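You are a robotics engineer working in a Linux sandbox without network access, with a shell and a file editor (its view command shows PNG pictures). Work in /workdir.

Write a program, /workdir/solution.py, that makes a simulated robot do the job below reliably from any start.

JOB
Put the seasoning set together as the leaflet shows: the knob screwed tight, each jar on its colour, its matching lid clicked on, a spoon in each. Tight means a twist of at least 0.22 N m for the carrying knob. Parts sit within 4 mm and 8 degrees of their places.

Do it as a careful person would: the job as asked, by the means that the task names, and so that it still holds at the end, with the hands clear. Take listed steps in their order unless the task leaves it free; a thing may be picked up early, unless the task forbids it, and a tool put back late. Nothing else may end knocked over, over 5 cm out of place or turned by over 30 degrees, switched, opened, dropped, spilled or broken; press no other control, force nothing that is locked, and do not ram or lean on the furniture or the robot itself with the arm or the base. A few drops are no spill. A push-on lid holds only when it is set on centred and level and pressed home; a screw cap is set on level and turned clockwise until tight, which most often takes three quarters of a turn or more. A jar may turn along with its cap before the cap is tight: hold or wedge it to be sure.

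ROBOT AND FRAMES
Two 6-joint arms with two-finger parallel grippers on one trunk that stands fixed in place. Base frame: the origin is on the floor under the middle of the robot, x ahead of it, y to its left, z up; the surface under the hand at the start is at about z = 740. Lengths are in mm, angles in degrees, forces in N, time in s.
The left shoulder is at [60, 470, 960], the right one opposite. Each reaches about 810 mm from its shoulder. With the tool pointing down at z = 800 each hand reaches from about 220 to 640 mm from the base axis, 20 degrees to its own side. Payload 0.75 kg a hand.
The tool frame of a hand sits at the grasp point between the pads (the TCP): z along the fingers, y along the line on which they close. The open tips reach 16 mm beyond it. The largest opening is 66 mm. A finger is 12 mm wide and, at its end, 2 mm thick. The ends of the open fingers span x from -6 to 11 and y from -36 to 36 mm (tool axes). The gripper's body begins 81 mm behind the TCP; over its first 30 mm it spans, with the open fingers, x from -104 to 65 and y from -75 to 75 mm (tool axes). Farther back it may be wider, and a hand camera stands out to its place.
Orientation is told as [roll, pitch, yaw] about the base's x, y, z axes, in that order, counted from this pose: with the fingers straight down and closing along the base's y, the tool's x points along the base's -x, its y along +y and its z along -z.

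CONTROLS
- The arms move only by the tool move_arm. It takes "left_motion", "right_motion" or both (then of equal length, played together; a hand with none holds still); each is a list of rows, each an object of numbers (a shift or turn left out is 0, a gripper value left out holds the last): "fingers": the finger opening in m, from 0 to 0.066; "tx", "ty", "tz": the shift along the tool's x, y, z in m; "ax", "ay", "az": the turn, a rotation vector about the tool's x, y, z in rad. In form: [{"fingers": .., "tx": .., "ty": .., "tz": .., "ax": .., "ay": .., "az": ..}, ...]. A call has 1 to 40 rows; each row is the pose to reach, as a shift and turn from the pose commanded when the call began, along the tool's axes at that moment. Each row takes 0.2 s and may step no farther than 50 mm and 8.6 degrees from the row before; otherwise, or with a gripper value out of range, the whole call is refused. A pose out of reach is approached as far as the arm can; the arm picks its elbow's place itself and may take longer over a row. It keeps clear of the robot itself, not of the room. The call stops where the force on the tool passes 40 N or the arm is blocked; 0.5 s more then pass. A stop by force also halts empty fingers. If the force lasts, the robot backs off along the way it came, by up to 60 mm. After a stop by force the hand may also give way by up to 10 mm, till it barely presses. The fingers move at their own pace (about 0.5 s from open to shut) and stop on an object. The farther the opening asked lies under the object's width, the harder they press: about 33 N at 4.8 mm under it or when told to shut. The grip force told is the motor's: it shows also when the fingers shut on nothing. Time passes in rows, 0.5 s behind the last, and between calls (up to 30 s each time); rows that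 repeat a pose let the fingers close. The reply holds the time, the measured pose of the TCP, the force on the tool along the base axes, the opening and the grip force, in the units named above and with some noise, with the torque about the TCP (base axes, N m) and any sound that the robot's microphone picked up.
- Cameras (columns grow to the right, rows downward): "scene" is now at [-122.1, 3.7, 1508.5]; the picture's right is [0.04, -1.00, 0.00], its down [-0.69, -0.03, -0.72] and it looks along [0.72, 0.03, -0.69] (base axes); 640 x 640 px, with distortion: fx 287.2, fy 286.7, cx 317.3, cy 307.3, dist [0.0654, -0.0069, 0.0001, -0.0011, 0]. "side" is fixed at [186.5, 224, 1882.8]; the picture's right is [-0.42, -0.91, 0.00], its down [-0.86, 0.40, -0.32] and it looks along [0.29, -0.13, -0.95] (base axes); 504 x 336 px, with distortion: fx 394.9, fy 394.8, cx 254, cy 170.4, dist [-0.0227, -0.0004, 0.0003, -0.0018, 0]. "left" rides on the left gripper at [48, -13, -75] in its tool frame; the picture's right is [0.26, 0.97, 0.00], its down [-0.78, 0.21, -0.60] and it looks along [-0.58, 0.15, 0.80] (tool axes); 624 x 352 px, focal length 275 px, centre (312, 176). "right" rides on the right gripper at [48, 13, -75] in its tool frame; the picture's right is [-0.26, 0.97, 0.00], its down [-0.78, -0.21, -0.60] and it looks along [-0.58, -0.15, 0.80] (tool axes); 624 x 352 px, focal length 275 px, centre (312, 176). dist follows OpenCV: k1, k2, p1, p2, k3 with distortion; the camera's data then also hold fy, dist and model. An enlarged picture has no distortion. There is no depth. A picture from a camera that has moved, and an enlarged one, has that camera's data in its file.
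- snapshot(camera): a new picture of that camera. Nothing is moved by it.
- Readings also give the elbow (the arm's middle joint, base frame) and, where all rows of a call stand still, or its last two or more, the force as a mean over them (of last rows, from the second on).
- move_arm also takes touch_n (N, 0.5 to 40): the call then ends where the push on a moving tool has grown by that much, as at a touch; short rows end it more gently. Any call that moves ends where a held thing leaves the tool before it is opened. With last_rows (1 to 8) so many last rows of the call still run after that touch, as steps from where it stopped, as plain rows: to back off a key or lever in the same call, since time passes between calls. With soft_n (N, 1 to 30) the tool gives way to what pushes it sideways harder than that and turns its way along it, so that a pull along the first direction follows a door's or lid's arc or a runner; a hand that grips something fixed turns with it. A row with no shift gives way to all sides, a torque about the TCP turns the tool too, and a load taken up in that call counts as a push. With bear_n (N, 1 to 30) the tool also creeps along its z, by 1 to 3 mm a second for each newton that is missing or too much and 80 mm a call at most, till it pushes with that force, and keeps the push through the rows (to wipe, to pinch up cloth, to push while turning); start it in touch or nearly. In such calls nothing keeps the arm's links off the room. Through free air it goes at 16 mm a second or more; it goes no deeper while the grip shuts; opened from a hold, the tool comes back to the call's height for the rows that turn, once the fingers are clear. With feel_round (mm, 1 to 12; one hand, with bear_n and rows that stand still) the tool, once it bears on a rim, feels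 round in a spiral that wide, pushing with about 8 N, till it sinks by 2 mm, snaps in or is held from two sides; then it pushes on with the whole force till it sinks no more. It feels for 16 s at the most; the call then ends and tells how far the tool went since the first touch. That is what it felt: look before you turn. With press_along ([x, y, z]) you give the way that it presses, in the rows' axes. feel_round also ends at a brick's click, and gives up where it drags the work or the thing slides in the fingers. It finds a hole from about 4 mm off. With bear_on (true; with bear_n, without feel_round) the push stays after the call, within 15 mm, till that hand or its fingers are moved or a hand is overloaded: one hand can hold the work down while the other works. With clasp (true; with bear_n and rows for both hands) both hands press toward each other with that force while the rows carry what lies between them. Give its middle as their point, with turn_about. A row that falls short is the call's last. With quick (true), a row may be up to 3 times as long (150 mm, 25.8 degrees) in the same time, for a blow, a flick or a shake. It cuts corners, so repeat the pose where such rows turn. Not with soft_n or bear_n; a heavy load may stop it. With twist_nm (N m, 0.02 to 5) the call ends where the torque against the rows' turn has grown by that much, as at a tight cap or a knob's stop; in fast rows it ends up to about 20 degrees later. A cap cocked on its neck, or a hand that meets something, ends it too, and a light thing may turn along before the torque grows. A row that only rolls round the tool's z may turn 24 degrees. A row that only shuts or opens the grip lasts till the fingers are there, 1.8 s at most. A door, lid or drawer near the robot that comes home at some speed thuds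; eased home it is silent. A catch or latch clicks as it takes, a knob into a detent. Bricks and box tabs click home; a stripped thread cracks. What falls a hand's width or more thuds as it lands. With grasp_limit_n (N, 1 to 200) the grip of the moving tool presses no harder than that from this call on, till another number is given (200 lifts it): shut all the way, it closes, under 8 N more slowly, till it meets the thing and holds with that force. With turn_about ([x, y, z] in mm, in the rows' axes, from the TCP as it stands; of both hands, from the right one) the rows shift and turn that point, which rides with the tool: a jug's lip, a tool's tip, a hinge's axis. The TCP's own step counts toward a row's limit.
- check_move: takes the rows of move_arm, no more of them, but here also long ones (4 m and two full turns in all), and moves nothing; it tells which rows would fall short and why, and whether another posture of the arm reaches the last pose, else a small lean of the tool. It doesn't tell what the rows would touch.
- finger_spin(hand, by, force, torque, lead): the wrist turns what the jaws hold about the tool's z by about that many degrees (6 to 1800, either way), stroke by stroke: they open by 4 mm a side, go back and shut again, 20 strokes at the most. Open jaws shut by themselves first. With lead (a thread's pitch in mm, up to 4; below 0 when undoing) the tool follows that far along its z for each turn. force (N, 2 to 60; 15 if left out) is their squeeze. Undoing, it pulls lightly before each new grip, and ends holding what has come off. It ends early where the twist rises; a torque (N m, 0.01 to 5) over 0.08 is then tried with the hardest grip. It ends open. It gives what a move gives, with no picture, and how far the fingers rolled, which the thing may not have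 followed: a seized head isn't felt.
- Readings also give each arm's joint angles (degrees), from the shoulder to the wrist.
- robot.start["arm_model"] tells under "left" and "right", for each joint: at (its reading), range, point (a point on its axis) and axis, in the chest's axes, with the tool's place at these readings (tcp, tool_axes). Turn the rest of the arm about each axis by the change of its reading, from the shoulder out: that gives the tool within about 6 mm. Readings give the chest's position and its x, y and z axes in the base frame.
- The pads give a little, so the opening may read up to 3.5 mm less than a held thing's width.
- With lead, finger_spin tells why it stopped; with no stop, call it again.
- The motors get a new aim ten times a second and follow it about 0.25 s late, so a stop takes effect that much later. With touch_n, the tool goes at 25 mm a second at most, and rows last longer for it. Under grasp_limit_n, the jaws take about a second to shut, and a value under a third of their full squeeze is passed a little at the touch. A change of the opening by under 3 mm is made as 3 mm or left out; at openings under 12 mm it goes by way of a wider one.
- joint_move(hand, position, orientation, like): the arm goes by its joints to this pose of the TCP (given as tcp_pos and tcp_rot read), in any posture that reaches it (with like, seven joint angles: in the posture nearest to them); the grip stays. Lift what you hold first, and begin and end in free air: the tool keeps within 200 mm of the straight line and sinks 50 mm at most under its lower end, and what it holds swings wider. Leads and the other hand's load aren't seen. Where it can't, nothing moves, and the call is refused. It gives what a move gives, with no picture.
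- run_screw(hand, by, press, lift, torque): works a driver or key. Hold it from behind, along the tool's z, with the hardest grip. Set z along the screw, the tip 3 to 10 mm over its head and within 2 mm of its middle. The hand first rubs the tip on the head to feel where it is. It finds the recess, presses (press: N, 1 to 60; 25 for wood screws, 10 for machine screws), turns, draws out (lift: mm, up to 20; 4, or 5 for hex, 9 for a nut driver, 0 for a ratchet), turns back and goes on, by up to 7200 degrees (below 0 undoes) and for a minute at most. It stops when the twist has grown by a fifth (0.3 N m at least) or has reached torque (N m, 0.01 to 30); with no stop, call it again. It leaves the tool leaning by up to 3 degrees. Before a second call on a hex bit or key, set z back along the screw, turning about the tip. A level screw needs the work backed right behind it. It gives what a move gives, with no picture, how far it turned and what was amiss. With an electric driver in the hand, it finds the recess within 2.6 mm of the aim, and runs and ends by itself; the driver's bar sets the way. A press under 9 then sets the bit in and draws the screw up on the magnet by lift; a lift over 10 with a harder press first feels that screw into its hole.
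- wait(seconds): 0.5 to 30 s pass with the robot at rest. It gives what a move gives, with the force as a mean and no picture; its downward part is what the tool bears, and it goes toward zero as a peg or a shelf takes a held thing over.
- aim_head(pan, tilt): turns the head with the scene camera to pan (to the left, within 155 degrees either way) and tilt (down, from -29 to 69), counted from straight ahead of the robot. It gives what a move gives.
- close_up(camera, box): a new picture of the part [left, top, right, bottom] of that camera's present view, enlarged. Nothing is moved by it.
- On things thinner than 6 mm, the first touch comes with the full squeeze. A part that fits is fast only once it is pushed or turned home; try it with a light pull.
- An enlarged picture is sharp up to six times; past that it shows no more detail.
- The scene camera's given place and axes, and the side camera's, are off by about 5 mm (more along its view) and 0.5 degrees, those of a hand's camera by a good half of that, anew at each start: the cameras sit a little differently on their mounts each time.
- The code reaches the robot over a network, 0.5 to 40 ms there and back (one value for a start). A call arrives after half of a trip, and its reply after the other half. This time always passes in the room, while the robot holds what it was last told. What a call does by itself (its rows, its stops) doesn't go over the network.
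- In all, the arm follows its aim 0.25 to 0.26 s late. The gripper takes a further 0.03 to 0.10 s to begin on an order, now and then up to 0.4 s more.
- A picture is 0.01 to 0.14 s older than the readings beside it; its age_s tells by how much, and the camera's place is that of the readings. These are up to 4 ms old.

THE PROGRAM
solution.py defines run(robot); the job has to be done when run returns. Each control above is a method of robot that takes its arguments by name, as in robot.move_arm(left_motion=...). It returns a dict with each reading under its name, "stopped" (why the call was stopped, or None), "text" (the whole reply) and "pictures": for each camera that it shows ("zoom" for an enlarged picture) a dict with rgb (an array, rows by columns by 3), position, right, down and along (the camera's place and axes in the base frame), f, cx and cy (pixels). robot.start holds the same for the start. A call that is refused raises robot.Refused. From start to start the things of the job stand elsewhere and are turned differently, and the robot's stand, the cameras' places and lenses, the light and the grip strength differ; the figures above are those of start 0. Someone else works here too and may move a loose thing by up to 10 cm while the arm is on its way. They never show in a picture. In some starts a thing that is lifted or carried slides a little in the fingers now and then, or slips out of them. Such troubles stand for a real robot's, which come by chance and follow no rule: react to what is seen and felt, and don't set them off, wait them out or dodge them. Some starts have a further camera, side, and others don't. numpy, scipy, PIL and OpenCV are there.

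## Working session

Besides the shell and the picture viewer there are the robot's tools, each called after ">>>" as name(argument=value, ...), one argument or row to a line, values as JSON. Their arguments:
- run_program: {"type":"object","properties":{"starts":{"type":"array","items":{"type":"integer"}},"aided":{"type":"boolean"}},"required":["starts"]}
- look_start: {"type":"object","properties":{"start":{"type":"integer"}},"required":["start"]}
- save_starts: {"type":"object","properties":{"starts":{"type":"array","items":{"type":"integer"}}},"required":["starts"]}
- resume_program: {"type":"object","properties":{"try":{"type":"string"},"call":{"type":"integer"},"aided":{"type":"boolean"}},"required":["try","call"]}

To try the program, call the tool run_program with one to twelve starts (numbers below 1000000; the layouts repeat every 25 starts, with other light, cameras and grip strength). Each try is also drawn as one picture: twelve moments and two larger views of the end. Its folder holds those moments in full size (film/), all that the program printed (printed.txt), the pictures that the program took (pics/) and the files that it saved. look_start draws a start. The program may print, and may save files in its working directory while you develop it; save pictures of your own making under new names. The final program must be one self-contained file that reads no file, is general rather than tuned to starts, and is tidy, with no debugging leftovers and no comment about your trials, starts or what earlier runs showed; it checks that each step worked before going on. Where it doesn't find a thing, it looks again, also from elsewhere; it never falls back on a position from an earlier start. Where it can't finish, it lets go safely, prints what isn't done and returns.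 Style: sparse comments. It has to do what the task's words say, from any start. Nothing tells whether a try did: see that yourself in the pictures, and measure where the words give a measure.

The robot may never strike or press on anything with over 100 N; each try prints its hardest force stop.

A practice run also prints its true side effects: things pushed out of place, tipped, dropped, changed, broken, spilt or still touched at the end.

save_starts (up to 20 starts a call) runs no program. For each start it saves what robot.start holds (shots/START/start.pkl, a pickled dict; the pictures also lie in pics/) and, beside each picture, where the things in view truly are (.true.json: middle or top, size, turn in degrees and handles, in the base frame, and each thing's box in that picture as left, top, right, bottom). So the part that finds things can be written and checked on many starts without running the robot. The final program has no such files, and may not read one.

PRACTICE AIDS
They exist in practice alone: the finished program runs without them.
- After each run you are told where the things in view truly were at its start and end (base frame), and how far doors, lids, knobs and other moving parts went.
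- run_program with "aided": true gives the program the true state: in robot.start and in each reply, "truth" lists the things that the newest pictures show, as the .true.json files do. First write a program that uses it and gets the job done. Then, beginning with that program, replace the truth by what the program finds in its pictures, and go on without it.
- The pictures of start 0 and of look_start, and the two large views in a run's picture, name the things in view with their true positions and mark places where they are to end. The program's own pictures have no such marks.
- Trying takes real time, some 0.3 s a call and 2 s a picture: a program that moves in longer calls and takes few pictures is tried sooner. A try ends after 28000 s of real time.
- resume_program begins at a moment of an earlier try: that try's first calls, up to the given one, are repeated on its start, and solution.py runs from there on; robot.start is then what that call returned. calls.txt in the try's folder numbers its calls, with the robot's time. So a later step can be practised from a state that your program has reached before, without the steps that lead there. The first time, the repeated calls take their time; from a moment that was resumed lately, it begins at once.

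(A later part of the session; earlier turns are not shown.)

```bash
cd /workdir; cat src/10_geom* src/20_shapes*
```

```text
"""Assembles the seasoning set with two arms, guided by the head and hand cameras."""
import collections
import contextlib
import functools
import itertools

import cv2
import numpy as np
from scipy.optimize import least_squares
from scipy.spatial import ConvexHull, cKDTree
from scipy.spatial.transform import Rotation

TABLE = 740.0
UP = np.array([0.0, 0.0, 1.0])
DEG = np.pi / 180


# ---------------------------------------------------------------- geometry (mm, degrees)

def rot(axis, angle):
    i, j = (axis + 1) % 3, (axis + 2) % 3
    R = np.zeros(np.shape(angle) + (3, 3))
    R[..., axis, axis] = 1
    R[..., i, i] = R[..., j, j] = np.cos(angle * DEG)
    R[..., j, i] = np.sin(angle * DEG)
    R[..., i, j] = -R[..., j, i]
    return R


def pose(p=(0, 0, 0), R=np.eye(3)):
    T = np.zeros(np.broadcast_shapes(np.shape(p)[:-1], R.shape[:-2]) + (4, 4))
    T[..., :3, :3], T[..., :3, 3], T[..., 3, 3] = R, p, 1
    return T


def flat(x, y, yaw=0.0, z=TABLE):
    return pose((x, y, z), rot(2, np.asarray(yaw)))


def inv(T):
    return pose(-T[:3, :3].T @ T[:3, 3], T[:3, :3].T)


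def apply(T, points):
    points = np.asarray(points, float)
    return points @ T[..., :3, :3].swapaxes(-1, -2) + (T[..., None, :3, 3] if points.ndim > 1 else T[..., :3, 3])


def shifted(T, by):
    return pose(T[..., :3, 3] + by, T[..., :3, :3])


def backed(T, by):
    return T @ pose((0, 0, -by))


def from_twist(d):
    return pose(d[:3], Rotation.from_rotvec(d[3:]).as_matrix())


def to_twist(T):
    return np.r_[T[:3, 3], Rotation.from_matrix(T[:3, :3]).as_rotvec()]


def adjoint(T):
    """Carries twists from the frame T into the frame that T is given in."""
    R = T[:3, :3]
    return np.block([[R, np.cross(T[:3, 3], R, axisb=0).T], [0 * R, R]])


def norm(v):
    return np.linalg.norm(v, axis=-1)


def unit(v):
    v = np.asarray(v, float)
    return v / np.maximum(norm(v), 1e-9)[..., None]


def wrap(angle, period=360):
    return (angle + period / 2) % period - period / 2


def heading(v):
    return np.arctan2(v[..., 1], v[..., 0]) / DEG


def angle_between(a, b):
    return np.arccos(np.clip(unit(a) @ unit(b), -1, 1)) / DEG


def align(a, b):
    """The smallest rotation that takes direction a to direction b."""
    return Rotation.from_rotvec(unit(np.cross(a, b)) * angle_between(a, b) * DEG).as_matrix()


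class Frame:
    """A pose relative to a parent frame (or to the room), optionally with a shape."""

    def __init__(self, T, parent=None, shape=None):
        self.T, self.parent, self.shape = T, parent, shape

    @property
    def world(self):
        return self.T if self.parent is None else self.parent.world @ self.T

    @property
    def pos(self):
        return self.world[:3, 3]

    @property
    def axis(self):
        return self.world[:3, 2]

    def chain(self):
        return [self] + ([] if self.parent is None else self.parent.chain())

    def attach(self, parent):
        T = self.world
        self.T, self.parent = T if parent is None else inv(parent.world) @ T, parent


class Shape:
    """Turned solids, boxes and bores: edges to fit, and a distance for sight lines and clearance."""

    def __init__(self, opaque=None):
        self.rings, self.lines, self.cones, self.boxes, self.bores = [], [], [], [], []
        self.hulls, self.outlined, self.opaque = [], [], opaque or self
        self.lo, self.hi = np.full(3, np.inf), np.full(3, -np.inf)

    def _grow(self, lo, hi):
        self.lo, self.hi = np.minimum(self.lo, lo), np.maximum(self.hi, hi)
        self.middle, self.radius = (self.lo + self.hi) / 2, norm(self.hi - self.lo) / 2
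        return self

    def turned(self, profile, rings=None, outline=True):
        for (r0, z0), (r1, z1) in zip(profile, profile[1:]):
            if z1 > z0:
                self.cones.append((r0, z0, r1, z1))
                self.outlined += [(r0, z0, r1, z1)] * outline
                r = max(r0, r1)
                self._grow((-r, -r, z0), (r, r, z1))
        self.rings += [(0, 0, z, r) for r, z in (profile if rings is None else rings)]
        return self

    def box(self, lo, hi, edges=True):
        self.boxes.append((np.array(lo, float), np.array(hi, float)))
        corners = list(itertools.product(*zip(lo, hi)))
        self.lines += [(a, b) for a, b in itertools.combinations(corners, 2)
                       if edges and np.count_nonzero(np.subtract(a, b)) == 1]
        return self._grow(lo, hi)

    def hull(self, corners):
        self.hulls.append(np.unique(ConvexHull(corners).equations.round(6), axis=0))
        return self._grow(np.min(corners, 0), np.max(corners, 0))

    def bore(self, r, z0, z1, rings, at=(0, 0)):
        self.bores.append((*at, r, z0, z1))
        self.rings += [(*at, z, r) for z in rings]
        return self

    def distance(self, P):
        r, z = np.hypot(P[..., 0], P[..., 1]), P[..., 2]
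        d = np.full(r.shape, 1e3)
        for r0, z0, r1, z1 in self.cones:
            side, end = r - np.interp(z, (z0, z1), (r0, r1)), np.maximum(z0 - z, z - z1)
            d = np.minimum(d, np.where((side > 0) & (end > 0), np.hypot(side, end), np.maximum(side, end)))
        for lo, hi in self.boxes:
            out = np.maximum(lo - P, P - hi)
            d = np.minimum(d, norm(np.maximum(out, 0)) + np.minimum(out.max(-1), 0))
        for planes in self.hulls:
            d = np.minimum(d, (P @ planes[:, :3].T + planes[:, 3]).max(-1))
        for x, y, radius, z0, z1 in self.bores:
            d = np.maximum(d, np.minimum(radius - np.hypot(P[..., 0] - x, P[..., 1] - y), np.minimum(z - z0, z1 - z)))
        return d

    @functools.cache
    def cloud(self, step=2.0):
        """Points on the surface, about that far apart."""
        axes = [np.linspace(a, b, int((b - a) / 2) + 2) for a, b in zip(self.lo, self.hi)]
        grid = np.stack(np.meshgrid(*axes), -1).reshape(-1, 3)
        points = grid[np.abs(self.distance(grid) + 0.6) < 1.1]
        points = points[np.argsort(-norm(points - self.middle))]
        return points[np.unique(((points - self.middle) // step), axis=0, return_index=True)[1]]

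    @functools.cache
    def core_and_halo(self, count=60):
        """Scattered points inside the shape, and as many a little way outside it."""
        points = np.random.default_rng(0).uniform(self.lo - 10, self.hi + 10, (40000, 3))
        d = self.distance(points)
        beside = self.distance(points * (1, 1, 0) + self.middle * UP) > 4
        return points[d < 0][:count], points[(d > 4) & (d < 10) & beside][:count]

    def edges(self, eye, step):
        """Points and tangents on the creases, and on the outline as seen from the eye."""
        points, tangents = [], []
        for x, y, z, r in self.rings:
            a = np.linspace(0, 2 * np.pi, int(np.clip(2 * np.pi * r / step, 12, 90)), endpoint=False)
            points.append(np.c_[x + r * np.cos(a), y + r * np.sin(a), z + 0 * a])
            tangents.append(np.c_[-np.sin(a), np.cos(a), 0 * a])
        lines = list(self.lines)
        for r0, z0, r1, z1 in self.outlined:
            c = (r0 + (r1 - r0) * (eye[2] - z0) / (z1 - z0)) / max(np.hypot(eye[0], eye[1]), 1e-6)
            for side in (-1, 1) if abs(c) < 1 else ():
                a = np.arctan2(eye[1], eye[0]) + side * np.arccos(c)
                lines.append([(r * np.cos(a), r * np.sin(a), z) for r, z in ((r0, z0), (r1, z1))])
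        for a, b in np.array(lines, float).reshape(-1, 2, 3):
            n = int(np.clip(round(norm(b - a) / step), 0, 60))
            points.append(a + np.outer((np.arange(n) + 0.5) / max(n, 1), b - a))
            tangents.append(np.tile(unit(b - a), (n, 1)))
        return np.vstack(points), np.vstack(tangents)


# ---------------------------------------------------------------- the gripper and the parts

def finger_shape(side):
    sections = ((16, -2, 8, 1.5), (-46, -25, 27, 22), (-57, -30, 30, 26), (-81, -20, 20, 26))
    shape = Shape().hull([(x, side * y, z) for z, x0, x1, t in sections for x in (x0, x1) for y in (0, t)])
    a, b, c = (-1.87, 0, 16), (8.03, 0, 16), (8.03, side * 1.52, 16)
    shape.lines += [(a, b), (b, c), (a, (-14.03, side * 3.22, -20)), (c, (15.47, side * 16.7, -20))]
    return shape


def plate(bottom, top, hole_radius, hole_floor):
    shape = Shape().box((-83, -83, bottom), (83, 83, top))
    for seat in SEATS:
        shape.bore(hole_radius, hole_floor or -5, 40, (top, hole_floor), seat)
    return shape


def spacer(length):
    shape = Shape().turned([(9, 0), (9, length)]).bore(4.6, -5, length + 5, (length - 1.3,))
    shape.rings += [(0, 0, length, 6.0)]
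    return shape


def rack():
    shape = Shape().box((-110, -30, 0), (110, 30, 62))
    shape.rings += [(x, 0, 62, 9.1) for x in (-84, -28, 28, 84)]
    return shape


def pads(shape, places, half, bottom, top):
    for x, y in places:
        shape.box((x - half, y - half, bottom), (x + half, y + half, top), edges=False)
    return shape


FINGERS = {side: finger_shape(side) for side in (-1, 1)}
PALM = (Shape().box((-25, -75, -106), (22, 75, -81)).box((-30, -40, -200), (30, 40, -106))
        .box((-120, -24, -140), (-30, 24, -97)).box((20, -25, -104), (67, 25, -76)))
SEATS = [(43, 43), (-43, 43), (-43, -43), (43, -43)]
COLOURS = ('red', 'yellow', 'green', 'blue')
PLATE_TOP, SEAT_FLOOR, POST_TOP = 17.5, 12.7, 150.0
BAND = [(25.9, 33.7), (25.9, 52.7)]
SCOOP = [(1.5, 0), (4.5, 2.5), (6, 7), (5.8, 11), (4, 15.5), (2.1, 18), (2.1, 47.3)]
STOPPER = [(6.5, 47.3), (8.7, 49.3), (8.7, 55), (12.5, 55), (12.5, 58), (8.8, 58), (8.8, 75.7), (6, 78)]
SHAPES = {
    'stand': plate(3, PLATE_TOP, 26.85, SEAT_FLOOR)
    .turned([(4, PLATE_TOP), (4, POST_TOP - 1), (3, POST_TOP)], rings=[(4, PLATE_TOP), (3, POST_TOP)]),
    'short spacer': spacer(22),
    'guard': plate(0, 6, 27.5, 0).turned([(11, 6), (11, 28)]).bore(4.65, -5, 40, (28,)),
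    'long spacer': spacer(70),
    'knob': Shape().turned([(9.4, 0), (9.4, 12.4), (17, 16.85), (17, 27.85), (13.2, 32)]),
    'jar': Shape(Shape().turned(BAND).bore(25, 0, 70, ())).turned(BAND)
    .turned([(25.5, 0), (25.5, 58), (22.7, 62), (22.7, 70)], rings=[(25.5, 0), (22.7, 70)], outline=False),
    'lid': Shape().turned([(26, 0), (26, 12.25), (24.25, 14)]).bore(9.3, -5, 20, (13.4,)).bore(23.2, -5, 9.3, (0, 9.3)),
    'spoon': Shape().turned(SCOOP + STOPPER, rings=[(6.5, 47.3), (12.5, 55), (12.5, 58), (6, 78)]),
    'rack': rack(),
    'peg board': pads(Shape().box((-70, -25, 0), (70, 25, 8)), [(x, 0) for x in (-45, -10, 10, 45)], 3.5, 8, 24),
}
# The colours that each kind shows, and where. Jars and lids show their own.
LOOKS = {'stand': {'wood': plate(12, PLATE_TOP, 26.85, 0), 'painted': pads(Shape(), SEATS, 17, 11, 14)},
         'spoon': {'black': Shape().turned(STOPPER), 'white': Shape().turned(SCOOP)},
         'short spacer': {'white': Shape().turned([(8.5, 18), (8.5, 22)]).bore(4.6, 0, 30, ()),
                          'black': Shape().turned([(3.5, 20), (3.5, 22)])},
         'long spacer': {'black': spacer(70)}}
FALLEN_LOOKS = {'short spacer': {'white': Shape().turned([(7, 0), (7, 22)])}}
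# The ways in which a kind may rest other than upright: its tilt, the height of its middle, the step between turns.
FALLEN = {'short spacer': [(90, 9, 20)], 'long spacer': [(90, 9, 11)], 'spoon': [(101, 15.4, 10)],
          'jar': [(90, 25.8, 15), (180, 35, 360)], 'lid': [(180, 7, 360), (90, 26, 17)],
          'knob': [(90, 17, 24), (64, 15.1, 24), (180, 16, 360)]}
HANGING_SPOON = 46.5
PERIODS = {'stand': 90, 'guard': 90, 'rack': 180, 'peg board': 180}
# Where each part is gripped: height on its axis, how far the fingertips reach past that, its width, the opening to spare.
GRIPS = {'stand': (105, 14, 8, 24), 'short spacer': (15, 8, 18, 24), 'guard': (20, 9, 22, 24),
         'long spacer': (60, 10, 18, 24), 'knob': (22, 11, 34, 24), 'jar': (54, 8, 51.5, 24), 'lid': (8, 5, 52, 24),
         'spoon': (69, 8, 17.6, 24), 'stem': (31, 5, 4.2, 13), 'cornered stem': (31, 4, 4.2, 7),
         'short spacer foot': (4, 5, 18, 24), 'long spacer foot': (14, 5, 18, 24), 'knob foot': (4, 6, 18.8, 24),
         'jar foot': (16, 9, 51.5, 24), 'lid foot': (6, 5, 52, 24)}
WEIGHTS = {'stand': 0.45, 'guard': 0.07, 'jar': 0.06, 'jar foot': 0.06}


class Thing(Frame):
    def __init__(self, kind, T=None, colour=None):
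        super().__init__(pose() if T is None else T, None, SHAPES[kind])
        self.kind, self.colour, self.name = kind, colour, f'{colour} {kind}' if colour else kind
        self.doubtful, self.not_at = False, []

    @property
    def looks(self):
        usual = LOOKS.get(self.kind, {self.colour or 'wood': self.shape.opaque})
        return usual if self.upright else FALLEN_LOOKS.get(self.kind, usual)

    @property
    def middle(self):
        return apply(self.world, self.shape.middle)

    @property
    def upright(self):
        return self.axis[2] > 0.95

    def stances(self):
        """For each way of resting, its poses with the middle over the origin of a level surface."""
        upright = HANGING_SPOON if self.kind == 'spoon' else self.shape.middle[2]
        ways = [(0, upright, 5 if self.kind in PERIODS else 360)] + FALLEN.get(self.kind, [])
        return [pose(height * UP, rot(2, np.arange(0, PERIODS.get(self.kind, 360), step)) @ rot(1, tilt))
                @ pose(-self.shape.middle) for tilt, height, step in ways]

    def unturned(self, basis):
        """The same freedom, without the turn that cannot be seen on a round part."""
        return basis if self.kind in PERIODS else basis * np.array([1, 1, 1, 1, 1, 0])[:, None]

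    def resting(self, shift=8.0):
        """How it may differ from where it is thought to rest."""
        loose = 4 if not self.upright else 10 if self.kind == 'spoon' else 1
        basis = freedom((shift, shift, 0.6 * loose), (0.3 * loose, 0.3 * loose, 0.8 * shift))
        return self.unturned(adjoint(inv(self.world) @ pose(self.middle)) @ basis)
```

```bash
cd /workdir; cat src/30_vision*; cat work/e12.py; ls work | head -100
```

```text
# ---------------------------------------------------------------- pictures and model fitting

# Hue against the table, its half width, and the least strength.
HUES = {'red': (-2, 18, 0.2), 'yellow': (84, 14, 0.33), 'green': (142, 16, 0.17), 'blue': (-124, 18, 0.24),
        'wood': (57, 13, 0.1)}


def ramp(x, zero, one):
    return np.clip((x - zero) / (one - zero), 0, 1)


def blur(image, sigma):
    return cv2.GaussianBlur(image.astype(np.float32), (0, 0), sigma)


def sample(image, uv):
    count = np.size(uv) // 2
    rows = np.resize(np.asarray(uv, np.float32), (count // 1024 + 1, 1024, 2))
    out = cv2.remap(image, rows, None, cv2.INTER_LINEAR, borderMode=cv2.BORDER_CONSTANT)
    return out.reshape((-1,) + image.shape[2:])[:count].reshape(np.shape(uv)[:-1] + image.shape[2:])


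def camera_pose(picture):
    axes = np.array([picture[k] for k in ('right', 'down', 'along')], float).T
    return pose(picture['position'], Rotation.from_matrix(axes).as_matrix())


def crop(uv, size, zoom):
    """The box, shaped like the picture and inside it, that holds these pixels."""
    size = np.array(size)
    lo, hi = np.clip(uv.min(0), 0, size), np.clip(uv.max(0), 0, size)
    span = np.round(size * np.clip(((hi - lo) / size).max(), 1 / zoom, 1))
    corner = np.clip((lo + hi - span) // 2, 0, size - span)
    return [int(v) for v in np.r_[corner, corner + span]]


def mosaic(tiles, f=1200.0):
    """Joins enlarged parts of one camera's view into one picture."""
    corners = np.array([[(np.array(c) - (t['cx'], t['cy'])) * f / t['f'] for c in ((0, 0), t['rgb'].shape[1::-1])]
                        for t in tiles])
    lo = corners[:, 0].min(0)
    width, height = (corners[:, 1].max(0) - lo).astype(int)
    rgb = np.zeros((height, width, 3), np.uint8)
    for tile, corner in zip(tiles, corners[:, 0]):
        scale = f / tile['f']
        cv2.warpAffine(np.asarray(tile['rgb']), np.c_[np.eye(2) * scale, corner - lo + (scale - 1) / 2],
                       (width, height), rgb, cv2.INTER_LINEAR, cv2.BORDER_TRANSPARENT)
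    return {'rgb': rgb, 'f': f, 'cx': -lo[0], 'cy': -lo[1]}


class View:
    """A picture, its camera's frame, and the gripper frames that may stand in the way."""

    def __init__(self, picture, camera, blockers=()):
        self.picture, self.rgb, self.camera, self.blockers = picture, np.asarray(picture['rgb']), camera, list(blockers)
        self.f, self.centre = float(picture['f']), np.array([picture['cx'], picture['cy']], float) - 0.5
        self.size = np.array(self.rgb.shape[1::-1])

    def project(self, points):
        P = apply(inv(self.camera.world), points)
        return P[..., :2] / np.maximum(P[..., 2:], 1.0) * self.f + self.centre

    def inside(self, uv, margin=3):
        return np.all((uv >= margin) & (uv <= self.size - 1 - margin), axis=-1)

    def on_level(self, uv, z):
        T = self.camera.world
        xy = (np.asarray(uv, float) - self.centre) / self.f
        ray = xy @ T[:3, :2].T + T[:3, 2]
        return T[:3, 3] + ray * ((z - T[2, 3]) / np.minimum(ray[..., 2:], -1e-3))

    def scale(self, point):
        return self.f / norm(point - self.camera.pos)

    def tensor(self):
        """Colour structure tensor of the picture's relative contrast."""
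        image = blur(self.rgb, 0.9)
        level = blur(image.mean(2), 3.0) + 35
        gx, gy = (cv2.Scharr(image, -1, 1 - k, k) / (32 * level[..., None]) for k in (0, 1))
        return np.dstack([(gx * gx).sum(2), (gx * gy).sum(2), (gy * gy).sum(2)])

    def colours(self):
        """How surely each pixel shows each colour, judged against the table near it."""
        logs = np.log(blur(self.rgb, 0.8) + 6)
        tone = np.dstack([logs[..., 0] - logs[..., 1], logs[..., 1] - logs[..., 2], logs.mean(2)])
        size = tuple(self.size)
        small = cv2.resize(tone, (160, 160 * size[1] // size[0]), interpolation=cv2.INTER_NEAREST)
        grid = np.stack(np.meshgrid(*map(np.arange, small.shape[1::-1])), -1) * size[0] / 160
        points = self.on_level(grid, TABLE)
        clear = self.visible(points.reshape(-1, 3), ()).reshape(grid.shape[:2])
        likely = clear & np.all(np.abs(points[..., :2] - (500, 30)) < (300, 570), -1)
        tones = np.vstack([small[likely], tone[size[1] // 4, size[0] // 2]]) / (1, 1, 8)
        table = tones[::7][np.argmax(cKDTree(tones).query_ball_point(tones[::7], 0.04, return_length=True))] * (1, 1, 8)
        for spread, reach in ((0.06, 8), (0.045, 4), (0.04, 3)):
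            weight = (np.exp(-0.5 * norm((small - table) / (spread, spread, 0.3)) ** 2) * likely)[..., None]
            table = (blur(small * weight, reach) + 0.02 * table) / (blur(weight, reach)[..., None] + 0.02)
        a, b, light = np.moveaxis(tone - cv2.resize(table.astype(np.float32), size), -1, 0)
        hue, vivid = np.arctan2(b, a) / DEG, np.hypot(a, b)
        maps = {name: ramp(np.abs(wrap(hue - middle)), width + 8, width) * ramp(vivid, least, least + 0.15)
                for name, (middle, width, least) in HUES.items()}
        maps['painted'] = sum(maps[name] for name in COLOURS)
        maps['wood'] = maps['wood'] * (1 - maps['yellow'])
        maps['black'] = ramp(light, -0.55, -0.9) * ramp(vivid, 0.45, 0.3)
        maps['white'] = ramp(b, -0.02, -0.06) * ramp(vivid, 0.25, 0.18) * ramp(light, -0.7, -0.45)
        maps['table'] = ramp(vivid, 0.14, 0.1)
        maps['clear'] = cv2.resize(cv2.erode(clear.astype(np.float32), np.ones((3, 3))), size) * (self.rgb.max(2) > 0)
        return {name: (image * maps['clear']).astype(np.float32) for name, image in maps.items()}

    def visible(self, points, bodies, gap=0.35, glass=True):
        """Which points are in the picture and not behind one of the bodies or a gripper."""
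        eye = self.camera.pos
        seen = self.inside(self.project(points), -40) & ((points - eye) @ self.camera.axis > 20)
        length, ray = norm(eye - points), unit(eye - points)
        for body in list(bodies) + self.blockers:
            shape, back = body.shape.opaque if glass else body.shape, inv(body.world)
            start, way = apply(back, points), ray @ back[:3, :3].T
            with np.errstate(divide='ignore', invalid='ignore'):
                a, b = (shape.lo - 6 - start) / way, (shape.hi + 6 - start) / way
            near = np.maximum(np.fmin(a, b).max(1), 0.5)
            far = np.minimum(np.fmax(a, b).min(1), length - 25)
            i = np.flatnonzero(seen & (far > near))
            if len(i):
                steps = near[i, None] + (far - near)[i, None] * np.linspace(0, 1, 36) ** 1.5
                depth = shape.distance(start[i, None] + way[i, None] * steps[..., None]).min(1)
                seen[i] = depth > (1.0 if body in self.blockers else -gap)
        return seen


def across(tensor, normal):
    """Squared contrast across edges with this normal, less what runs the wrong way."""
    nx, ny = normal[..., 0], normal[..., 1]
    a = tensor[..., 0] * nx * nx + 2 * tensor[..., 1] * nx * ny + tensor[..., 2] * ny * ny
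    return np.maximum(3 * a - 2 * (tensor[..., 0] + tensor[..., 2]), 0)


def trust(contrast2):
    return contrast2 / (contrast2 + 0.028 ** 2)


class Outline:
    """The edges of one body that one view should show."""

    def __init__(self, view, body, others=(), spacing=4.0):
        self.view, self.body = view, body
        T = body.world
        step = spacing / view.scale(apply(T, body.shape.middle))
        points, tangents = body.shape.edges(apply(inv(T), view.camera.pos), max(step, 0.7))
        seen = view.visible(apply(T, points), {body, *others} - set(view.blockers))
        self.points, self.tangents = points[seen], tangents[seen]
        self.place()

    def place(self):
        T = self.body.world
        self.xyz = apply(T, self.points)
        self.uv = self.view.project(self.xyz)
        along = unit(self.view.project(apply(T, self.points + 0.1 * self.tangents)) - self.uv)
        self.normal = along[:, ::-1] * (1, -1)

    def find_edges(self, reach, keep=4):
        """For each point, the offsets and strengths of the best edges along its normal."""
        offsets = np.arange(-np.ceil(reach) - 1, np.ceil(reach) + 1.1, 0.5)
        uv = self.uv[:, None] + self.normal[:, None] * offsets[:, None]
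        c = across(sample(self.view.tensor, uv), self.normal[:, None]) * self.view.inside(uv, 1)
        g = np.sqrt(c)
        left, mid, right = g[:, :-4], g[:, 2:-2], g[:, 4:]
        peak = (mid >= g[:, 1:-3]) & (mid > g[:, 3:-1]) & (left > 0) & (right > 0)
        strength = np.where(peak, trust(c[:, 2:-2]), 0)
        fine = np.clip((right - left) / np.maximum(2 * (2 * mid - left - right), 1e-9), -0.5, 0.5)
        best = np.argsort(-strength, 1)[:, :keep]
        return np.take_along_axis(offsets[2:-2] + fine, best, 1), np.take_along_axis(strength, best, 1)

    def support(self, within=1.3):
        """The share of the outline that lies on an edge in the picture."""
        self.place()
        shown = self.view.inside(self.uv)
        if shown.sum() < 6:
            return 0.0
        offset, strength = self.find_edges(3)
        return float((np.minimum(2 * strength, 1) * (np.abs(offset) < within)).max(1)[shown].mean())

    def slope(self, frame):
        """Pixels that each point moves along its normal per twist of the frame."""
        sign = (frame in self.body.chain()) - (frame in self.view.camera.chain())
        C, T = self.view.camera.world, frame.world
        P = apply(inv(C), self.xyz)
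        pull = np.c_[self.normal, -(self.normal * P[:, :2]).sum(1) / P[:, 2]] * (self.view.f / P[:, 2:])
        pull = pull @ C[:3, :3].T @ T[:3, :3]
        return sign * np.c_[pull, np.cross(apply(inv(T), self.xyz), pull)]


def support(outlines):
    counts = [o.view.inside(o.uv).sum() for o in outlines]
    return np.average([o.support() for o in outlines], weights=counts) if sum(counts) else 0.0


def best_shift(outlines, radius):
    """The shift in the picture, within the radius, that lays these outlines best on its edges."""
    view = outlines[0].view
    uv, normal = np.vstack([o.uv for o in outlines]), np.vstack([o.normal for o in outlines])
    cell = max(1.0, radius / 24)
    n = int(np.ceil(radius / cell))
    sector = np.round(np.arctan2(normal[:, 1], normal[:, 0]) / (np.pi / 8)).astype(int) % 8
    grid = np.stack(np.meshgrid(np.arange(-n, n + 1), np.arange(-n, n + 1)), -1).reshape(-1, 2) * cell
    score = np.zeros(len(grid))
    lo = np.clip(uv.min(0) - 1.4 * radius - 12, 0, view.size - 2).astype(int)
    hi = np.clip(uv.max(0) + 1.4 * radius + 12, lo + 2, view.size).astype(int)
    tensor = view.tensor[lo[1]:hi[1], lo[0]:hi[0]]
    for k in np.unique(sector):
        edge = trust(across(tensor, np.array([np.cos(k * np.pi / 8), np.sin(k * np.pi / 8)], np.float32)))
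        edge = blur(edge, 0.8 * cell + 0.4) - 0.7 * blur(edge, 3 * cell + 3)
        score += sample(edge, uv[sector == k, None] - lo + grid).sum(0)
    score *= 1 - 0.3 * (norm(grid) / radius) ** 2
    return grid[np.argmax(np.where(norm(grid) <= radius, score, 0))]


def freedom(shift, turn):
    """Twists of one standard deviation along and about a frame's own axes."""
    return np.diag(np.r_[np.broadcast_to(shift, 3), np.broadcast_to(turn, 3) * DEG])


def fit(groups, free, others=()):
    """Moves the free frames until the bodies' edges lie on those in the pictures.

    groups: (view, bodies, search radius in mm); free: frame -> its likely twists as columns.
    Returns the outlines and each frame's remaining covariance.
    """
    frames = list(free)
    start = {f: f.T.copy() for f in frames}
    ends = np.cumsum([0] + [free[f].shape[1] for f in frames])
    spans = {f: slice(a, b) for f, a, b in zip(frames, ends, ends[1:])}
    u, hessian = np.zeros(ends[-1]), np.eye(ends[-1])
    others = {*others, *(b for _, bodies, _ in groups for b in bodies)}

    def trace():
        sets = [[Outline(view, b, others) for b in bodies] for view, bodies, _ in groups]
        return [[o for o in outlines if len(o.points)] for outlines in sets]

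    def slopes(outline):
        return np.hstack([outline.slope(f) @ free[f] for f in frames])

    def solve(J, target, weight):
        H = J.T @ (J * weight[:, None]) + np.eye(len(u))
        return np.linalg.solve(H, J.T @ (weight * target) - u), H

    def advance(step):
        u[:] += step
        for f in frames:
            f.T = start[f] @ from_twist(free[f] @ u[spans[f]])

    rough = []
    for (view, bodies, radius), outlines in zip(groups, trace()):
        if radius and outlines:
            shift = best_shift(outlines, max(3.0, radius * view.scale(outlines[0].xyz.mean(0))))
            rough += [(slopes(o), o.normal @ shift) for o in outlines]
    if rough:
        J, target = np.vstack([r[0] for r in rough]), np.concatenate([r[1] for r in rough])
        advance(solve(J, target, np.full(len(J), 0.003))[0])
    outlines = []
    for retrace, widths in ((1, (7, 5, 4)), (0, (4, 3, 2.2)), (1, (2.2, 1.6, 1.2)), (0, (1.2, 1.0, 1.0))):
        if retrace:
            outlines = sum(trace(), [])
        if not outlines:
            break
        for o in outlines:
            o.place()
        J = np.vstack([slopes(o) for o in outlines])
        offset, strength = (np.vstack(a) for a in zip(*[o.find_edges(2.5 * widths[0]) for o in outlines]))
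        step = np.zeros(len(u))
        for width in np.repeat(widths, 3):
            w = strength * np.exp(-0.5 * ((offset - (J @ step)[:, None]) / width) ** 2)
            total = w.sum(1) + 1e-9
            step, hessian = solve(J, (w * offset).sum(1) / total, total / (total + 0.3) / (2 * width ** 2))
        advance(step)
    spread = np.linalg.inv(hessian)
    return outlines, {f: free[f] @ spread[spans[f], spans[f]] @ free[f].T for f in frames}


def experiment(robot):
    job=Job(Counted(robot));done=job.assemble();job.withdraw();print('done' if done else [n for n,_ in job.steps()],f'real {time.time()-T0:.0f}')
arm_err.pkl
arm_err.py
build.py
c_guard.png
c_jar.png
c_knob.png
c_lid.png
c_long.png
c_short.png
c_stand.png
cal_finger.py
cal_obj.py
calib.py
carve.py
det.py
det2.py
dev.py
e1.py
e10.py
e11.py
e12.py
e13.py
e14.py
e2.py
e3.py
e4.py
e5.py
e6.py
e7.py
e8.py
e9.py
fall.py
fall2.py
far.py
gm.py
harness.py
lib.py
m0.png
m1.png
m2.png
mont.py
mount.pkl
mv.py
off.py
seen.py
sol_a.py
sp.py
sub.py
sv.py
t.png
t1.png
things_0.pkl
things_1.pkl
things_10.pkl
things_11.pkl
things_12.pkl
things_13.pkl
things_14.pkl
things_2.pkl
things_3.pkl
things_4.pkl
things_5.pkl
things_6.pkl
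things_7.pkl
things_8.pkl
things_9.pkl
tile.py
x_lib.py
```

```bash
cd /workdir; cat work/harness.py; cat work/off.py; ls runs/033_start25 | grep -v '^n0' ; ls runs/033_start25/film; grep -n "knob" runs/033_start30/log.txt | head -5; awk '/== long_spacer/,0' runs/033_start30/log.txt | head -150
```

```text
# ---- development harness
import sys, os, pickle, time, traceback, json
np.set_printoptions(precision=2, suppress=True, linewidth=200)
class Counted:
    def __init__(s, robot, n=0): s._r=robot; s.n=n; s.last=robot.start; s.truth=robot.start.get('truth'); s.secs=0
    def __getattr__(s, k):
        v=getattr(s._r,k)
        if k in('start','Refused') or not callable(v): return v
        def f(**a):
            s.n+=1; t=time.time()
            try: r=v(**a)
            finally: s.secs+=time.time()-t
            if 'left_tcp_pos' in r: s.last=r
            if k=='snapshot' and s.n<3: log(k,list(r))
            if r.get('truth') is not None: s.truth=r['truth']
            if r.get('stopped'):
                log(f'[{s.n}] STOP',r['stopped'])
                if 'torque grew' not in r['stopped']: print(f'[{s.n}] STOP',r['stopped'][:90])
            if r.get('heard'):
                log(f'[{s.n}] SOUND',r['heard'])
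                if r['heard']!='snap': print(f'[{s.n}] SOUND',r['heard'])
            return r
        return f
MOVES=[]
_send=Arm.send
def send_(self,aims,width=None,**o):
    r=_send(self,aims,width,**o)
    if norm((self.aim_for(self.q)-aims[-1])[:3,3])>25 and not r['stopped']: print('FAR',self.robot.n,self.side,(self.aim_for(self.q)-aims[-1])[:3,3].round(),self.q.round(),r['text'][:r['text'].find('t: ')][:200])
    MOVES.append(dict(n=self.robot.n,side=self.side,goal=self.goal.copy(),q=self.q.copy(),way=self.way.copy(),bias=self.bias.copy(),rows=len(aims),F=r[self.side+'_ft_force'],M=r[self.side+'_ft_torque'],w=self.width,held=self.held and self.held.kind,t=r['t'],miss=self.tool.T[:3,3]-self.fk(self.goal)[:3,3]))
    return r
Arm.send=send_
QUIET=set()
def note_(self,tag,view,outlines,*extra):
    n=self.robot.n;sup=[]
    if view is not None:
        im=np.ascontiguousarray(view.rgb[...,::-1])
        for o in outlines:
            if o.view is not view: continue
            o.place(); sup.append(round(o.support(),2))
            for p in o.uv[::2]:
                q=p*16
                if np.abs(q).max()<1e6: cv2.circle(im,(int(q[0]),int(q[1])),12,(0,255,0),-1,cv2.LINE_AA,4)
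        cv2.putText(im,f'{n} {tag}',(5,im.shape[0]-8),0,.7,(0,0,255),2)
        note_.k=getattr(note_,'k',0)+1
        if im.shape[1]<1000: cv2.imwrite(f'n{n:04d}_{note_.k%10}.jpg',im)
    tr=[t for t in self.robot.truth or [] if 'base' in t['name']]
    if tr:
        now=np.r_[tr[0]['centre'][:2],tr[0]['yaw']]
        if np.abs(now-getattr(note_,'stand',0)).max()>1.5: note_.stand=now;log('   true stand',now,'est',self.stand.pos[:2].round(1))
    log(f'[{n}]',tag,*sup,*[np.round(e/[1,1,1,DEG,DEG,DEG],1) if isinstance(e,np.ndarray) and e.shape==(6,) else e for e in extra])
def log(*a):
    with open('log.txt','a') as f: print(*a,file=f)
Eyes.note=note_
def _named():
    d={('g',k):v for k,v in globals().items() if isinstance(v,(type,Shape)) or k=='TRUNK'}
    d.update({('s',k):v for k,v in SHAPES.items()});d.update({('f',k):v for k,v in FINGERS.items()});return d
def checkpoint(job,tag):
    ids={id(v):k for k,v in _named().items()};ids[id(job.robot)]=('r',0)
    class P(pickle.Pickler):
        def persistent_id(s,o): return ids.get(id(o))
    with open(f'cp_{tag}.pkl','wb') as f: P(f).dump((job.robot.n,job))
    save_map(job,tag)
    log(f'== {tag} call {job.robot.n} t={job.robot.last["t"]} real={time.time()-T0:.0f} incalls={job.robot.secs:.0f}')
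def save_map(job,tag):
    h=job.heights();cl=np.maximum(job.clutter,SURROUNDINGS)
    im=np.dstack([job.surface*110+60*job.reserved,np.clip((h-cl)*1.2+70*(h>cl),0,255),np.clip(cl*.8+50*(cl>0),0,255)]).astype(np.uint8)
    cv2.imwrite(f'map_{tag}.png',im[::-1,::-1])
def restore(robot,path):
    r=Counted(robot);names=_named();names[('r',0)]=r
    class U(pickle.Unpickler):
        def persistent_load(s,k): return names[tuple(k)]
    r.n,job=U(open(path,'rb')).load()
    for t in job.spoons+list(job.parts.values()): t.__dict__.pop('looks',0);t.__dict__.setdefault('not_at',[]);t.__dict__.setdefault('doubtful',False)
    job.wanted=();job.__dict__.setdefault('failures',0);job.__dict__.setdefault('random',np.random.default_rng(0))
    job.guard=job.parts['guard']
    for a in job.arms:
        a.clicked=False
        if robot.start: a.read(robot.start)
    return job
T0=time.time()
def run(robot):
    try: experiment(robot)
    except Exception: print(' <'.join(f'{f.name}:{f.lineno}' for f in traceback.extract_tb(sys.exc_info()[2])[::-1]),repr(sys.exc_info()[1]))
    finally: pickle.dump(MOVES,open('moves.pkl','wb'))
def truth(job,*names):
    job.robot.snapshot(camera='scene')
    print([(t['name'][:8],*map(int,t['centre']),t['yaw'],t.get('tilt')) for t in job.robot.truth if any(n in t['name'] for n in names)])
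def brief(r):
    t=r['text'];return t[:t.find('left_tcp_pos')][:600].replace('\n',' ')

Job.passed=lambda job,name: checkpoint(job,name.replace('spoon in the','spoon').replace(' ','_'))
def failed_(job,m):
    log('** FAILED',repr(m))
    if not isinstance(m,Mishap): print(' <'.join(f'{f.name}:{f.lineno}' for f in traceback.extract_tb(m.__traceback__)[::-1]))
Job.failed=failed_
_recover=Job.recover
def recover_(job):
    log('** recover');recover_.k=getattr(recover_,'k',0)+1;checkpoint(job,f'rec{recover_.k}');print(f'  [{job.robot.n}]',end=' ');_recover(job)
Job.recover=recover_
BASES={0: [511, -15], 1: [535, -47], 2: [524, 28], 3: [470, 38], 4: [480, -90], 5: [563, -3], 6: [386, 18], 7: [541, -167], 8: [534, -43], 9: [629, -101], 10: [547, -180], 11: [508, 53], 12: [567, -78], 13: [529, -70], 14: [504, -57]}
def layout(robot):
    t=[t for t in robot.start['truth'] if 'base' in t['name']][0]['centre']
    return min(BASES,key=lambda s:abs(BASES[s][0]-t[0])+abs(BASES[s][1]-t[1]))
def until(job,name):
    steps=job.steps
    class Done(Exception): pass
    def st():
        r=steps()
        if r[0][0]==name: raise Done
        return r
    job.__class__.steps_=job.__class__.steps
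    Job.steps=lambda self: st()
    try: job.assemble()
    except Done: pass
    finally: Job.steps=Job.steps_
def true_of(job,name):
    job.robot.snapshot(camera='scene')
    return [(*map(round,t['centre']),t['yaw'],t.get('tilt')) for t in job.robot.truth if name in t['name']]
import glob,os
os.makedirs('/tmp/off',exist_ok=True);os.chdir('/tmp/off')
exec(''.join(open(f).read() for f in sorted(glob.glob('/workdir/src/*.py')))+open('/workdir/work/harness.py').read())
class NoRobot: start={}
def load(run,tag): return restore(NoRobot(),f'/workdir/runs/{run}/cp_{tag}.pkl')
def save(n,im): cv2.imwrite(n,im[...,::-1])
exec(open('/workdir/work/fall.py').read().split("def patch")[1].join(['def patch','']))
def picture(run,n):
    f=[f for f in glob.glob(f'/workdir/runs/{run}/pics/{n:03d}_*.json') if 'true' not in f][0]
    D=json.load(open(f));D['rgb']=cv2.imread([x for x in glob.glob(f[:-4]+'*') if not x.endswith('json')][0])[...,::-1];D['name']=f.split('_')[-1][:-5];return D
def hand_view(job,run,n):
    D=picture(run,n);arm=job.left if D['name']=='left' else job.right
    arm.locate(camera_pose(D)@inv(arm.mount));return arm.view_from(arm.tool.T,D)
def head_view(job,run,n):
    return View(mosaic([picture(run,n+k) for k in range(len(job.tiles))]),job.head,[TRUNK])

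def _locate(self,reading):
    self.q = self.ik(reading, 605.9) + self.offset;self.tool.T = self.fk(self.q)
Arm.locate=_locate
calls.txt
cp_finding_the_parts.pkl
cp_finding_the_stand.pkl
cp_moving_the_stand.pkl
cp_rec1.pkl
cp_rec2.pkl
cp_rec3.pkl
cp_rec4.pkl
cp_rec5.pkl
cp_rec6.pkl
cp_rec7.pkl
film
film.png
log.txt
map_finding_the_parts.png
map_finding_the_stand.png
map_moving_the_stand.png
map_rec1.png
map_rec2.png
map_rec3.png
map_rec4.png
map_rec5.png
map_rec6.png
map_rec7.png
moves.pkl
pics
printed.txt
solution.py
00_0s.png
01_40s.png
02_61s.png
03_82s.png
04_109s.png
05_157s.png
06_190s.png
07_225s.png
08_267s.png
09_319s.png
10_378s.png
11_427s.png
14:[14] found knob 0.85 [316. -43. 756.]
37:[54] station [ 390. -110.] ['green lid', 'blue lid', 'knob'] [ -9.5  -74.39]
50:[84] relocate knob right knob 1.0
51:[86] sight knob 0.81 [-0.5  1.3 -0.2]
52:[88] sight knob 0.85 [ 0.2 -0.8 -0.8]
== long_spacer call 208 t=320.6 real=361 incalls=217
[208] fetch knob ('right', 0.8, array([ 0.,  0., -1.]))
[211] sight knob 0.78 [-0.3  0.7 -0.8]
[213] sight knob 0.77 [ 0.4  0.2 -0.5]
[216] gripped knob 32.4 [ 0.6 -0.2 -1.9]
[218] hold knob 0.82 [ 0.  -0.6  1.4 -1.2  0.7  0. ]
[220] hold knob 0.81 [-0.7 -1.3 -0.1 -0.7  0.2  0. ]
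[223] measure knob 0.78 0.81 0.68 0.79 [-0.1  1.2  0.5  0.1 -0.5 -0.3]
[223] measure knob 0.76 0.88 0.6 0.73 [-0.1  1.2  0.5  0.1 -0.5 -0.3]
[224] stage 16 [-0.8  1.1  1.7]
[225] stage 10 [ 1.3 -0.   1.1]
[227] measure knob 0.71 0.8 0.72 0.75 [-1.4  0.   0.5 -0.3 -0.3 -0. ]
[227] measure knob 0.75 0.87 0.58 0.8 [-1.4  0.   0.5 -0.3 -0.3 -0. ]
[228] stage 5 [-0.1 -1.  -0.3]
[229] in [ 0.1 -0.6  4. ]
[230] work [-0.6 -0.6 -1.3]
[234] knob 0.66 0.81 0.74 0.7 [ -0.   -0.1 144.8] 0.1
   true stand [ 392. -107.   -2.] est [ 389.8 -107.6]
[240] stroke 7.3 0.04 160 -0.1
[244] knob 0.68 0.82 0.75 0.68 [ -0.    0.1 143.7] 0.1
   true stand [ 393. -113.   -6.] est [ 390.7 -109.7]
[250] stroke 6.2 0.02 160 -1.6
[254] knob 0.7 0.86 0.71 0.75 [  0.1   0.2 142.6] -0.6
   true stand [ 391. -119.  -11.] est [ 390.7 -116.1]
[260] stroke 5.1 0.06 159 -6.4
[264] knob 0.68 0.83 0.77 0.79 [  0.1   0.3 141.4] -1.3
   true stand [ 390. -125.  -16.] est [ 388.9 -122.7]
[270] stroke 3.9 0.05 159 -10.5
[274] knob 0.67 0.84 0.76 0.81 [  0.1   0.4 140.7] -1.7
   true stand [ 392. -130.  -18.] est [ 387.6 -128.7]
[280] stroke 3.2 0.06 160 -15.5
[284] knob 0.7 0.84 0.84 0.61 [  0.1   0.5 139.5] -1.8
   true stand [ 393. -136.  -22.] est [ 389.5 -133.5]
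[290] stroke 2.0 0.09 159 -18.2
[294] knob 0.66 0.84 0.83 0.58 [  0.1   0.6 138.4] -1.9
[300] STOP stopped in row 36 (right hand): the torque grew by the amount asked; the commanded pose is now the measured one
   true stand [ 393. -138.  -23.] est [ 391.  -139.5]
[300] stroke 0.9 -0.17 144 -22.1
[309] knob 0.7 0.85 0.83 0.63 [  0.1   0.6 137.3] -2.4
   true stand [ 393. -151.  -35.] est [ 391.2 -140.4]
[334] stroke -0.2 0.26 -82 -23.0
[340] inspect guard 0.36 0.34 0.34 [ 0.2  0.3  0.  -2.3  1.7  0.6]
[340] inspect guard 0.38 0.45 0.45 [ 1.4 -0.5  1.   0.4  0.8  3.4]
[340] inspect guard 0.27 0.19 0.19 [ 0.1 -0.7 -0.1  0.7  2.9  0.4]
[340] inspect guard 0.26 0.49 0.49 [ 0.5  0.2  0.1  0.1  0.6 -5. ]
[340] inspect guard 0.23 0.14 0.14 [ 0.   0.   0.2 -3.1 -1.  -0.1]
[340] inspect guard 0.28 0.23 0.23 [ 0.2  0.4  0.5  1.2 -2.  -0.6]
[340] inspect guard 0.3 0.17 0.17 [ 0.1  0.3  0.2 -4.7  2.9  6.3]
[340] inspect guard 0.34 0.28 0.28 [-0.   0.3  0.3  2.1 -2.6  2.4]
[340] inspect guard 0.29 0.19 0.19 [-0.3 -0.3  0.1 -0.4 -3.2  7.8]
[340] inspect guard 0.3 0.28 0.28 [-0.1 -0.4 -0.   2.2 -6.4  3.9]
[340] inspect guard 0.27 0.2 0.2 [-0.2 -0.5  0.1  1.6 -2.8  4.7]
[340] inspect guard 0.29 0.24 0.24 [ 0.1  0.1  0.3  0.2 -3.2  6.6]
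[340] inspect guard 0.28 0.18 0.18 [ 0.1 -0.4  0.2  0.   1.3  3.1]
[340] inspect guard 0.29 0.49 0.49 [ 0.4  0.9  0.3 -0.3  0.7 -0.4]
[340] inspect guard 0.27 0.51 0.51 [-0.1  0.4 -0.1  0.3  0.4 -1.3]
[340] inspect guard 0.7 0.36 0.36 [-0.6  1.2  1.  -4.8 -0.   3.4]
[344] inspect guard 0.85 0.82 0.82 [ 0.1 -0.9  0.1 -0.3  5.6 -0.3]
[344] inspect guard 0.84 0.92 0.92 [ 0.3 -0.6 -0.  -0.2 -0.1 -2.6]
[346] inspect guard 0.87 0.97 0.97 [ 0.2 -0.6  0.  -0.1 -0.2 -2.9]
[346] inspect guard 0.84 0.97 0.97 [ 0.3 -0.6  0.  -0.1 -0.2 -0. ]
   true stand [ 394. -153.  -33.] est [ 392.4 -154.9]
[348] inspect guard 0.86 0.97 0.97 [ 0.1 -0.6 -0.  -0.2 -0.1 -2.7]
[348] inspect guard 0.85 0.97 0.97 [ 0.2 -0.6 -0.  -0.2 -0.2 -0. ]
   true stand [ 394. -155.  -32.] est [ 392.6 -156. ]
[350] inspect guard 0.83 0.98 0.98 [ 0.2 -0.6 -0.  -0.1 -0.1 -2.4]
[350] inspect guard 0.82 0.98 0.98 [ 0.3 -0.6 -0.  -0.1 -0.1  0. ]
[352] inspect guard 0.82 0.99 0.99 [ 0.4 -0.5  0.   0.1 -0.  -2.1]
[352] inspect guard 0.82 0.99 0.99 [ 0.4 -0.5  0.   0.1 -0.   0. ]
[355] inspect guard 0.75 0.85 0.85 [ 0.3 -0.5  0.1  0.2  0.1  0.1]
[355] inspect guard 0.75 0.85 0.85 [ 0.3 -0.5  0.1  0.2  0.1 -0. ]
[357] inspect guard 0.83 0.79 0.79 [ 0.3 -0.6  0.3  0.3  0.  -0.1]
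[357] inspect guard 0.83 0.79 0.79 [ 0.2 -0.6  0.2  0.3  0.   0. ]
[361] inspect guard 0.88 0.95 0.95 [ 0.3 -0.6 -0.  -0.1 -0.1 -2.1]
[361] inspect guard 0.88 0.95 0.95 [ 0.3 -0.6 -0.  -0.1 -0.1  0. ]
[363] inspect guard 0.87 0.95 0.95 [ 0.3 -0.6 -0.  -0.1 -0.1 -2.1]
[363] inspect guard 0.87 0.95 0.95 [ 0.3 -0.6 -0.  -0.1 -0.2 -0. ]
   true stand [ 395. -157.  -30.] est [ 394.1 -158.8]
[365] inspect guard 0.85 0.94 0.94 [ 0.4 -0.5  0.   0.1 -0.1 -1.9]
[365] inspect guard 0.85 0.95 0.95 [ 0.3 -0.5  0.   0.  -0.2 -0. ]
   true stand [ 396. -159.  -29.] est [ 394.9 -160.5]
[367] inspect guard 0.81 0.95 0.95 [ 0.4 -0.5  0.   0.  -0.1 -1.8]
[367] inspect guard 0.81 0.95 0.95 [ 0.4 -0.5  0.  -0.  -0.1 -0. ]
[369] inspect guard 0.81 0.96 0.96 [ 0.5 -0.5  0.1  0.   0.  -1.6]
[369] inspect guard 0.83 0.96 0.96 [ 0.5 -0.5  0.1 -0.   0.1  0. ]
[372] inspect guard 0.77 0.85 0.85 [ 0.5 -0.5  0.1  0.3  0.1  0.2]
[372] inspect guard 0.77 0.85 0.85 [ 0.4 -0.5  0.1  0.3  0.1  0. ]
[374] inspect guard 0.77 0.8 0.8 [ 0.4 -0.6  0.1  0.1  0.1 -0.2]
[374] inspect guard 0.77 0.8 0.8 [ 0.4 -0.6  0.1  0.1  0.1 -0. ]
[378] inspect guard 0.84 0.97 0.97 [ 0.3 -0.6 -0.1 -0.1 -0.1 -1.6]
[378] inspect guard 0.84 0.97 0.97 [ 0.2 -0.6 -0.1 -0.1 -0.1 -0. ]
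[380] inspect guard 0.84 0.94 0.94 [ 0.2 -0.5 -0.  -0.  -0.2 -1.6]
[380] inspect guard 0.82 0.87 0.87 [-0.  -0.7  0.  -0.   2.5  1.2]
[383] inspect guard 0.74 0.81 0.81 [ 0.4 -0.5  0.1  0.2  0.1 -1.1]
[383] inspect guard 0.75 0.82 0.82 [ 0.4 -0.4  0.1  0.2  0.1  0. ]
[385] inspect guard 0.77 0.8 0.8 [ 0.2 -0.6  0.1  0.1  0.1  0. ]
[385] inspect guard 0.76 0.8 0.8 [ 0.2 -0.6  0.1  0.1  0.1 -0. ]
[389] inspect guard 0.8 0.8 0.8 [-0.4  0.1 -0.7  0.8  3.7 -0.1]
[389] inspect guard 0.8 0.79 0.79 [-0.4 -0.1 -0.7  0.6  3.7 -0. ]
[392] inspect guard 0.76 0.79 0.79 [ 0.4 -0.5  0.2  0.4  0.1 -1.5]
[392] inspect guard 0.75 0.79 0.79 [ 0.3 -0.5  0.2  0.4  0.1 -0. ]
** FAILED Mishap('the guard does not stay over the seats')
** recover
== rec1 call 392 t=586.4 real=606 incalls=444
[406] knob 0.68 0.86 0.87 0.7 [  0.1   0.6 137.2] -1.3
[412] STOP stopped in row 6 (right hand): the torque grew by the amount asked; the commanded pose is now the measured one
   true stand [ 397. -162.  -24.] est [ 394.2 -163.1]
[412] stroke -0.3 -0.01 -134 -28.1
[420] knob 0.66 0.88 0.89 0.71 [  0.1   0.7 137.2] -1.2
   true stand [ 396. -177.  -41.] est [ 394.6 -165.4]
[445] stroke -0.3 0.25 -82 -24.1
[449] knob 0.32 0.21 0.13 0.21 [  0.2   0.7 137.4] -1.1
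[455] STOP stopped in row 5 (right hand): the held thing left the tool; the commanded pose is now the measured one
   true stand [ 382. -166.  -41.] est [ 392.5 -165.1]
[455] stroke -0.1 -0.06 -122 -30.1
   true stand [ 381. -171.  -42.] est [ 389.9 -172.1]
[463] knob 0.37 0.4 0.21 0.32 [  0.2   0.8 136.1] -1.4
[474] STOP stopped in row 3 (right hand): the held thing left the tool; the commanded pose is now the measured one
   true stand [ 378. -180.  -45.] est [ 389.9 -172.1]
[489] stroke -1.4 0.05 -76 -31.1
   true stand [ 365. -186.  -47.] est [ 386.6 -170.4]
[497] knob 0.15 0.15 0.32 0.01 [  0.2   0.8 134.8] -0.6
** FAILED Mishap('the fingers missed the knob')
** recover
== rec2 call 500 t=706.0 real=719 incalls=554
[516] knob 0.6 0.87 0.87 0.81 [  0.1   0.7 137.1] -1.3
[522] STOP stopped in row 3 (right hand): the torque grew by the amount asked; the commanded pose is now the measured one
   true stand [ 366. -186.  -43.] est [ 362.9 -188.1]
[522] stroke -0.4 -0.1 -157 -47.7
[530] knob 0.68 0.86 0.88 0.82 [  0.1   0.8 137.2] -1.7
   true stand [ 362. -197.  -61.] est [ 362.7 -188.9]
[555] stroke -0.3 0.2 -82 -43.0
   true stand [ 364. -197.  -61.] est [ 367.6 -192.7]
[559] knob 0.28 0.16 0.21 0.27 [  0.1   0.9 138.9] -1.0
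** FAILED Mishap('the fingers missed the knob')
** recover
== rec3 call 562 t=773.4 real=777 incalls=609
   true stand [ 354. -197.  -57.] est [ 351.7 -199. ]
[578] knob 0.64 0.87 0.88 0.66 [  0.1   0.8 137.2] -1.8
[584] STOP stopped in row 3 (right hand): the torque grew by the amount asked; the commanded pose is now the measured one
[584] stroke -0.3 -0.3 -144 -57.2
[592] knob 0.69 0.87 0.9 0.8 [  0.    0.8 137. ] -1.9
   true stand [ 354. -210.  -73.] est [ 351.8 -198.9]
[617] stroke -0.5 0.34 -82 -57.0
   true stand [ 359. -209.  -72.] est [ 354.1 -197.3]
[621] knob 0.23 0.1 0.15 0.23 [  0.    0.7 139.1] -2.6
[627] STOP stopped in row 4 (right hand): the torque grew by the amount asked; the commanded pose is now the measured one
   true stand [ 346. -195.  -76.] est [ 354.1 -197.3]
[627] stroke 1.6 -0.23 -140 -52.8
[633] inspect guard 0.25 0.24 0.24 [ 0.1 -0.2  0.3  4.1 -5.8 -5.8]
```

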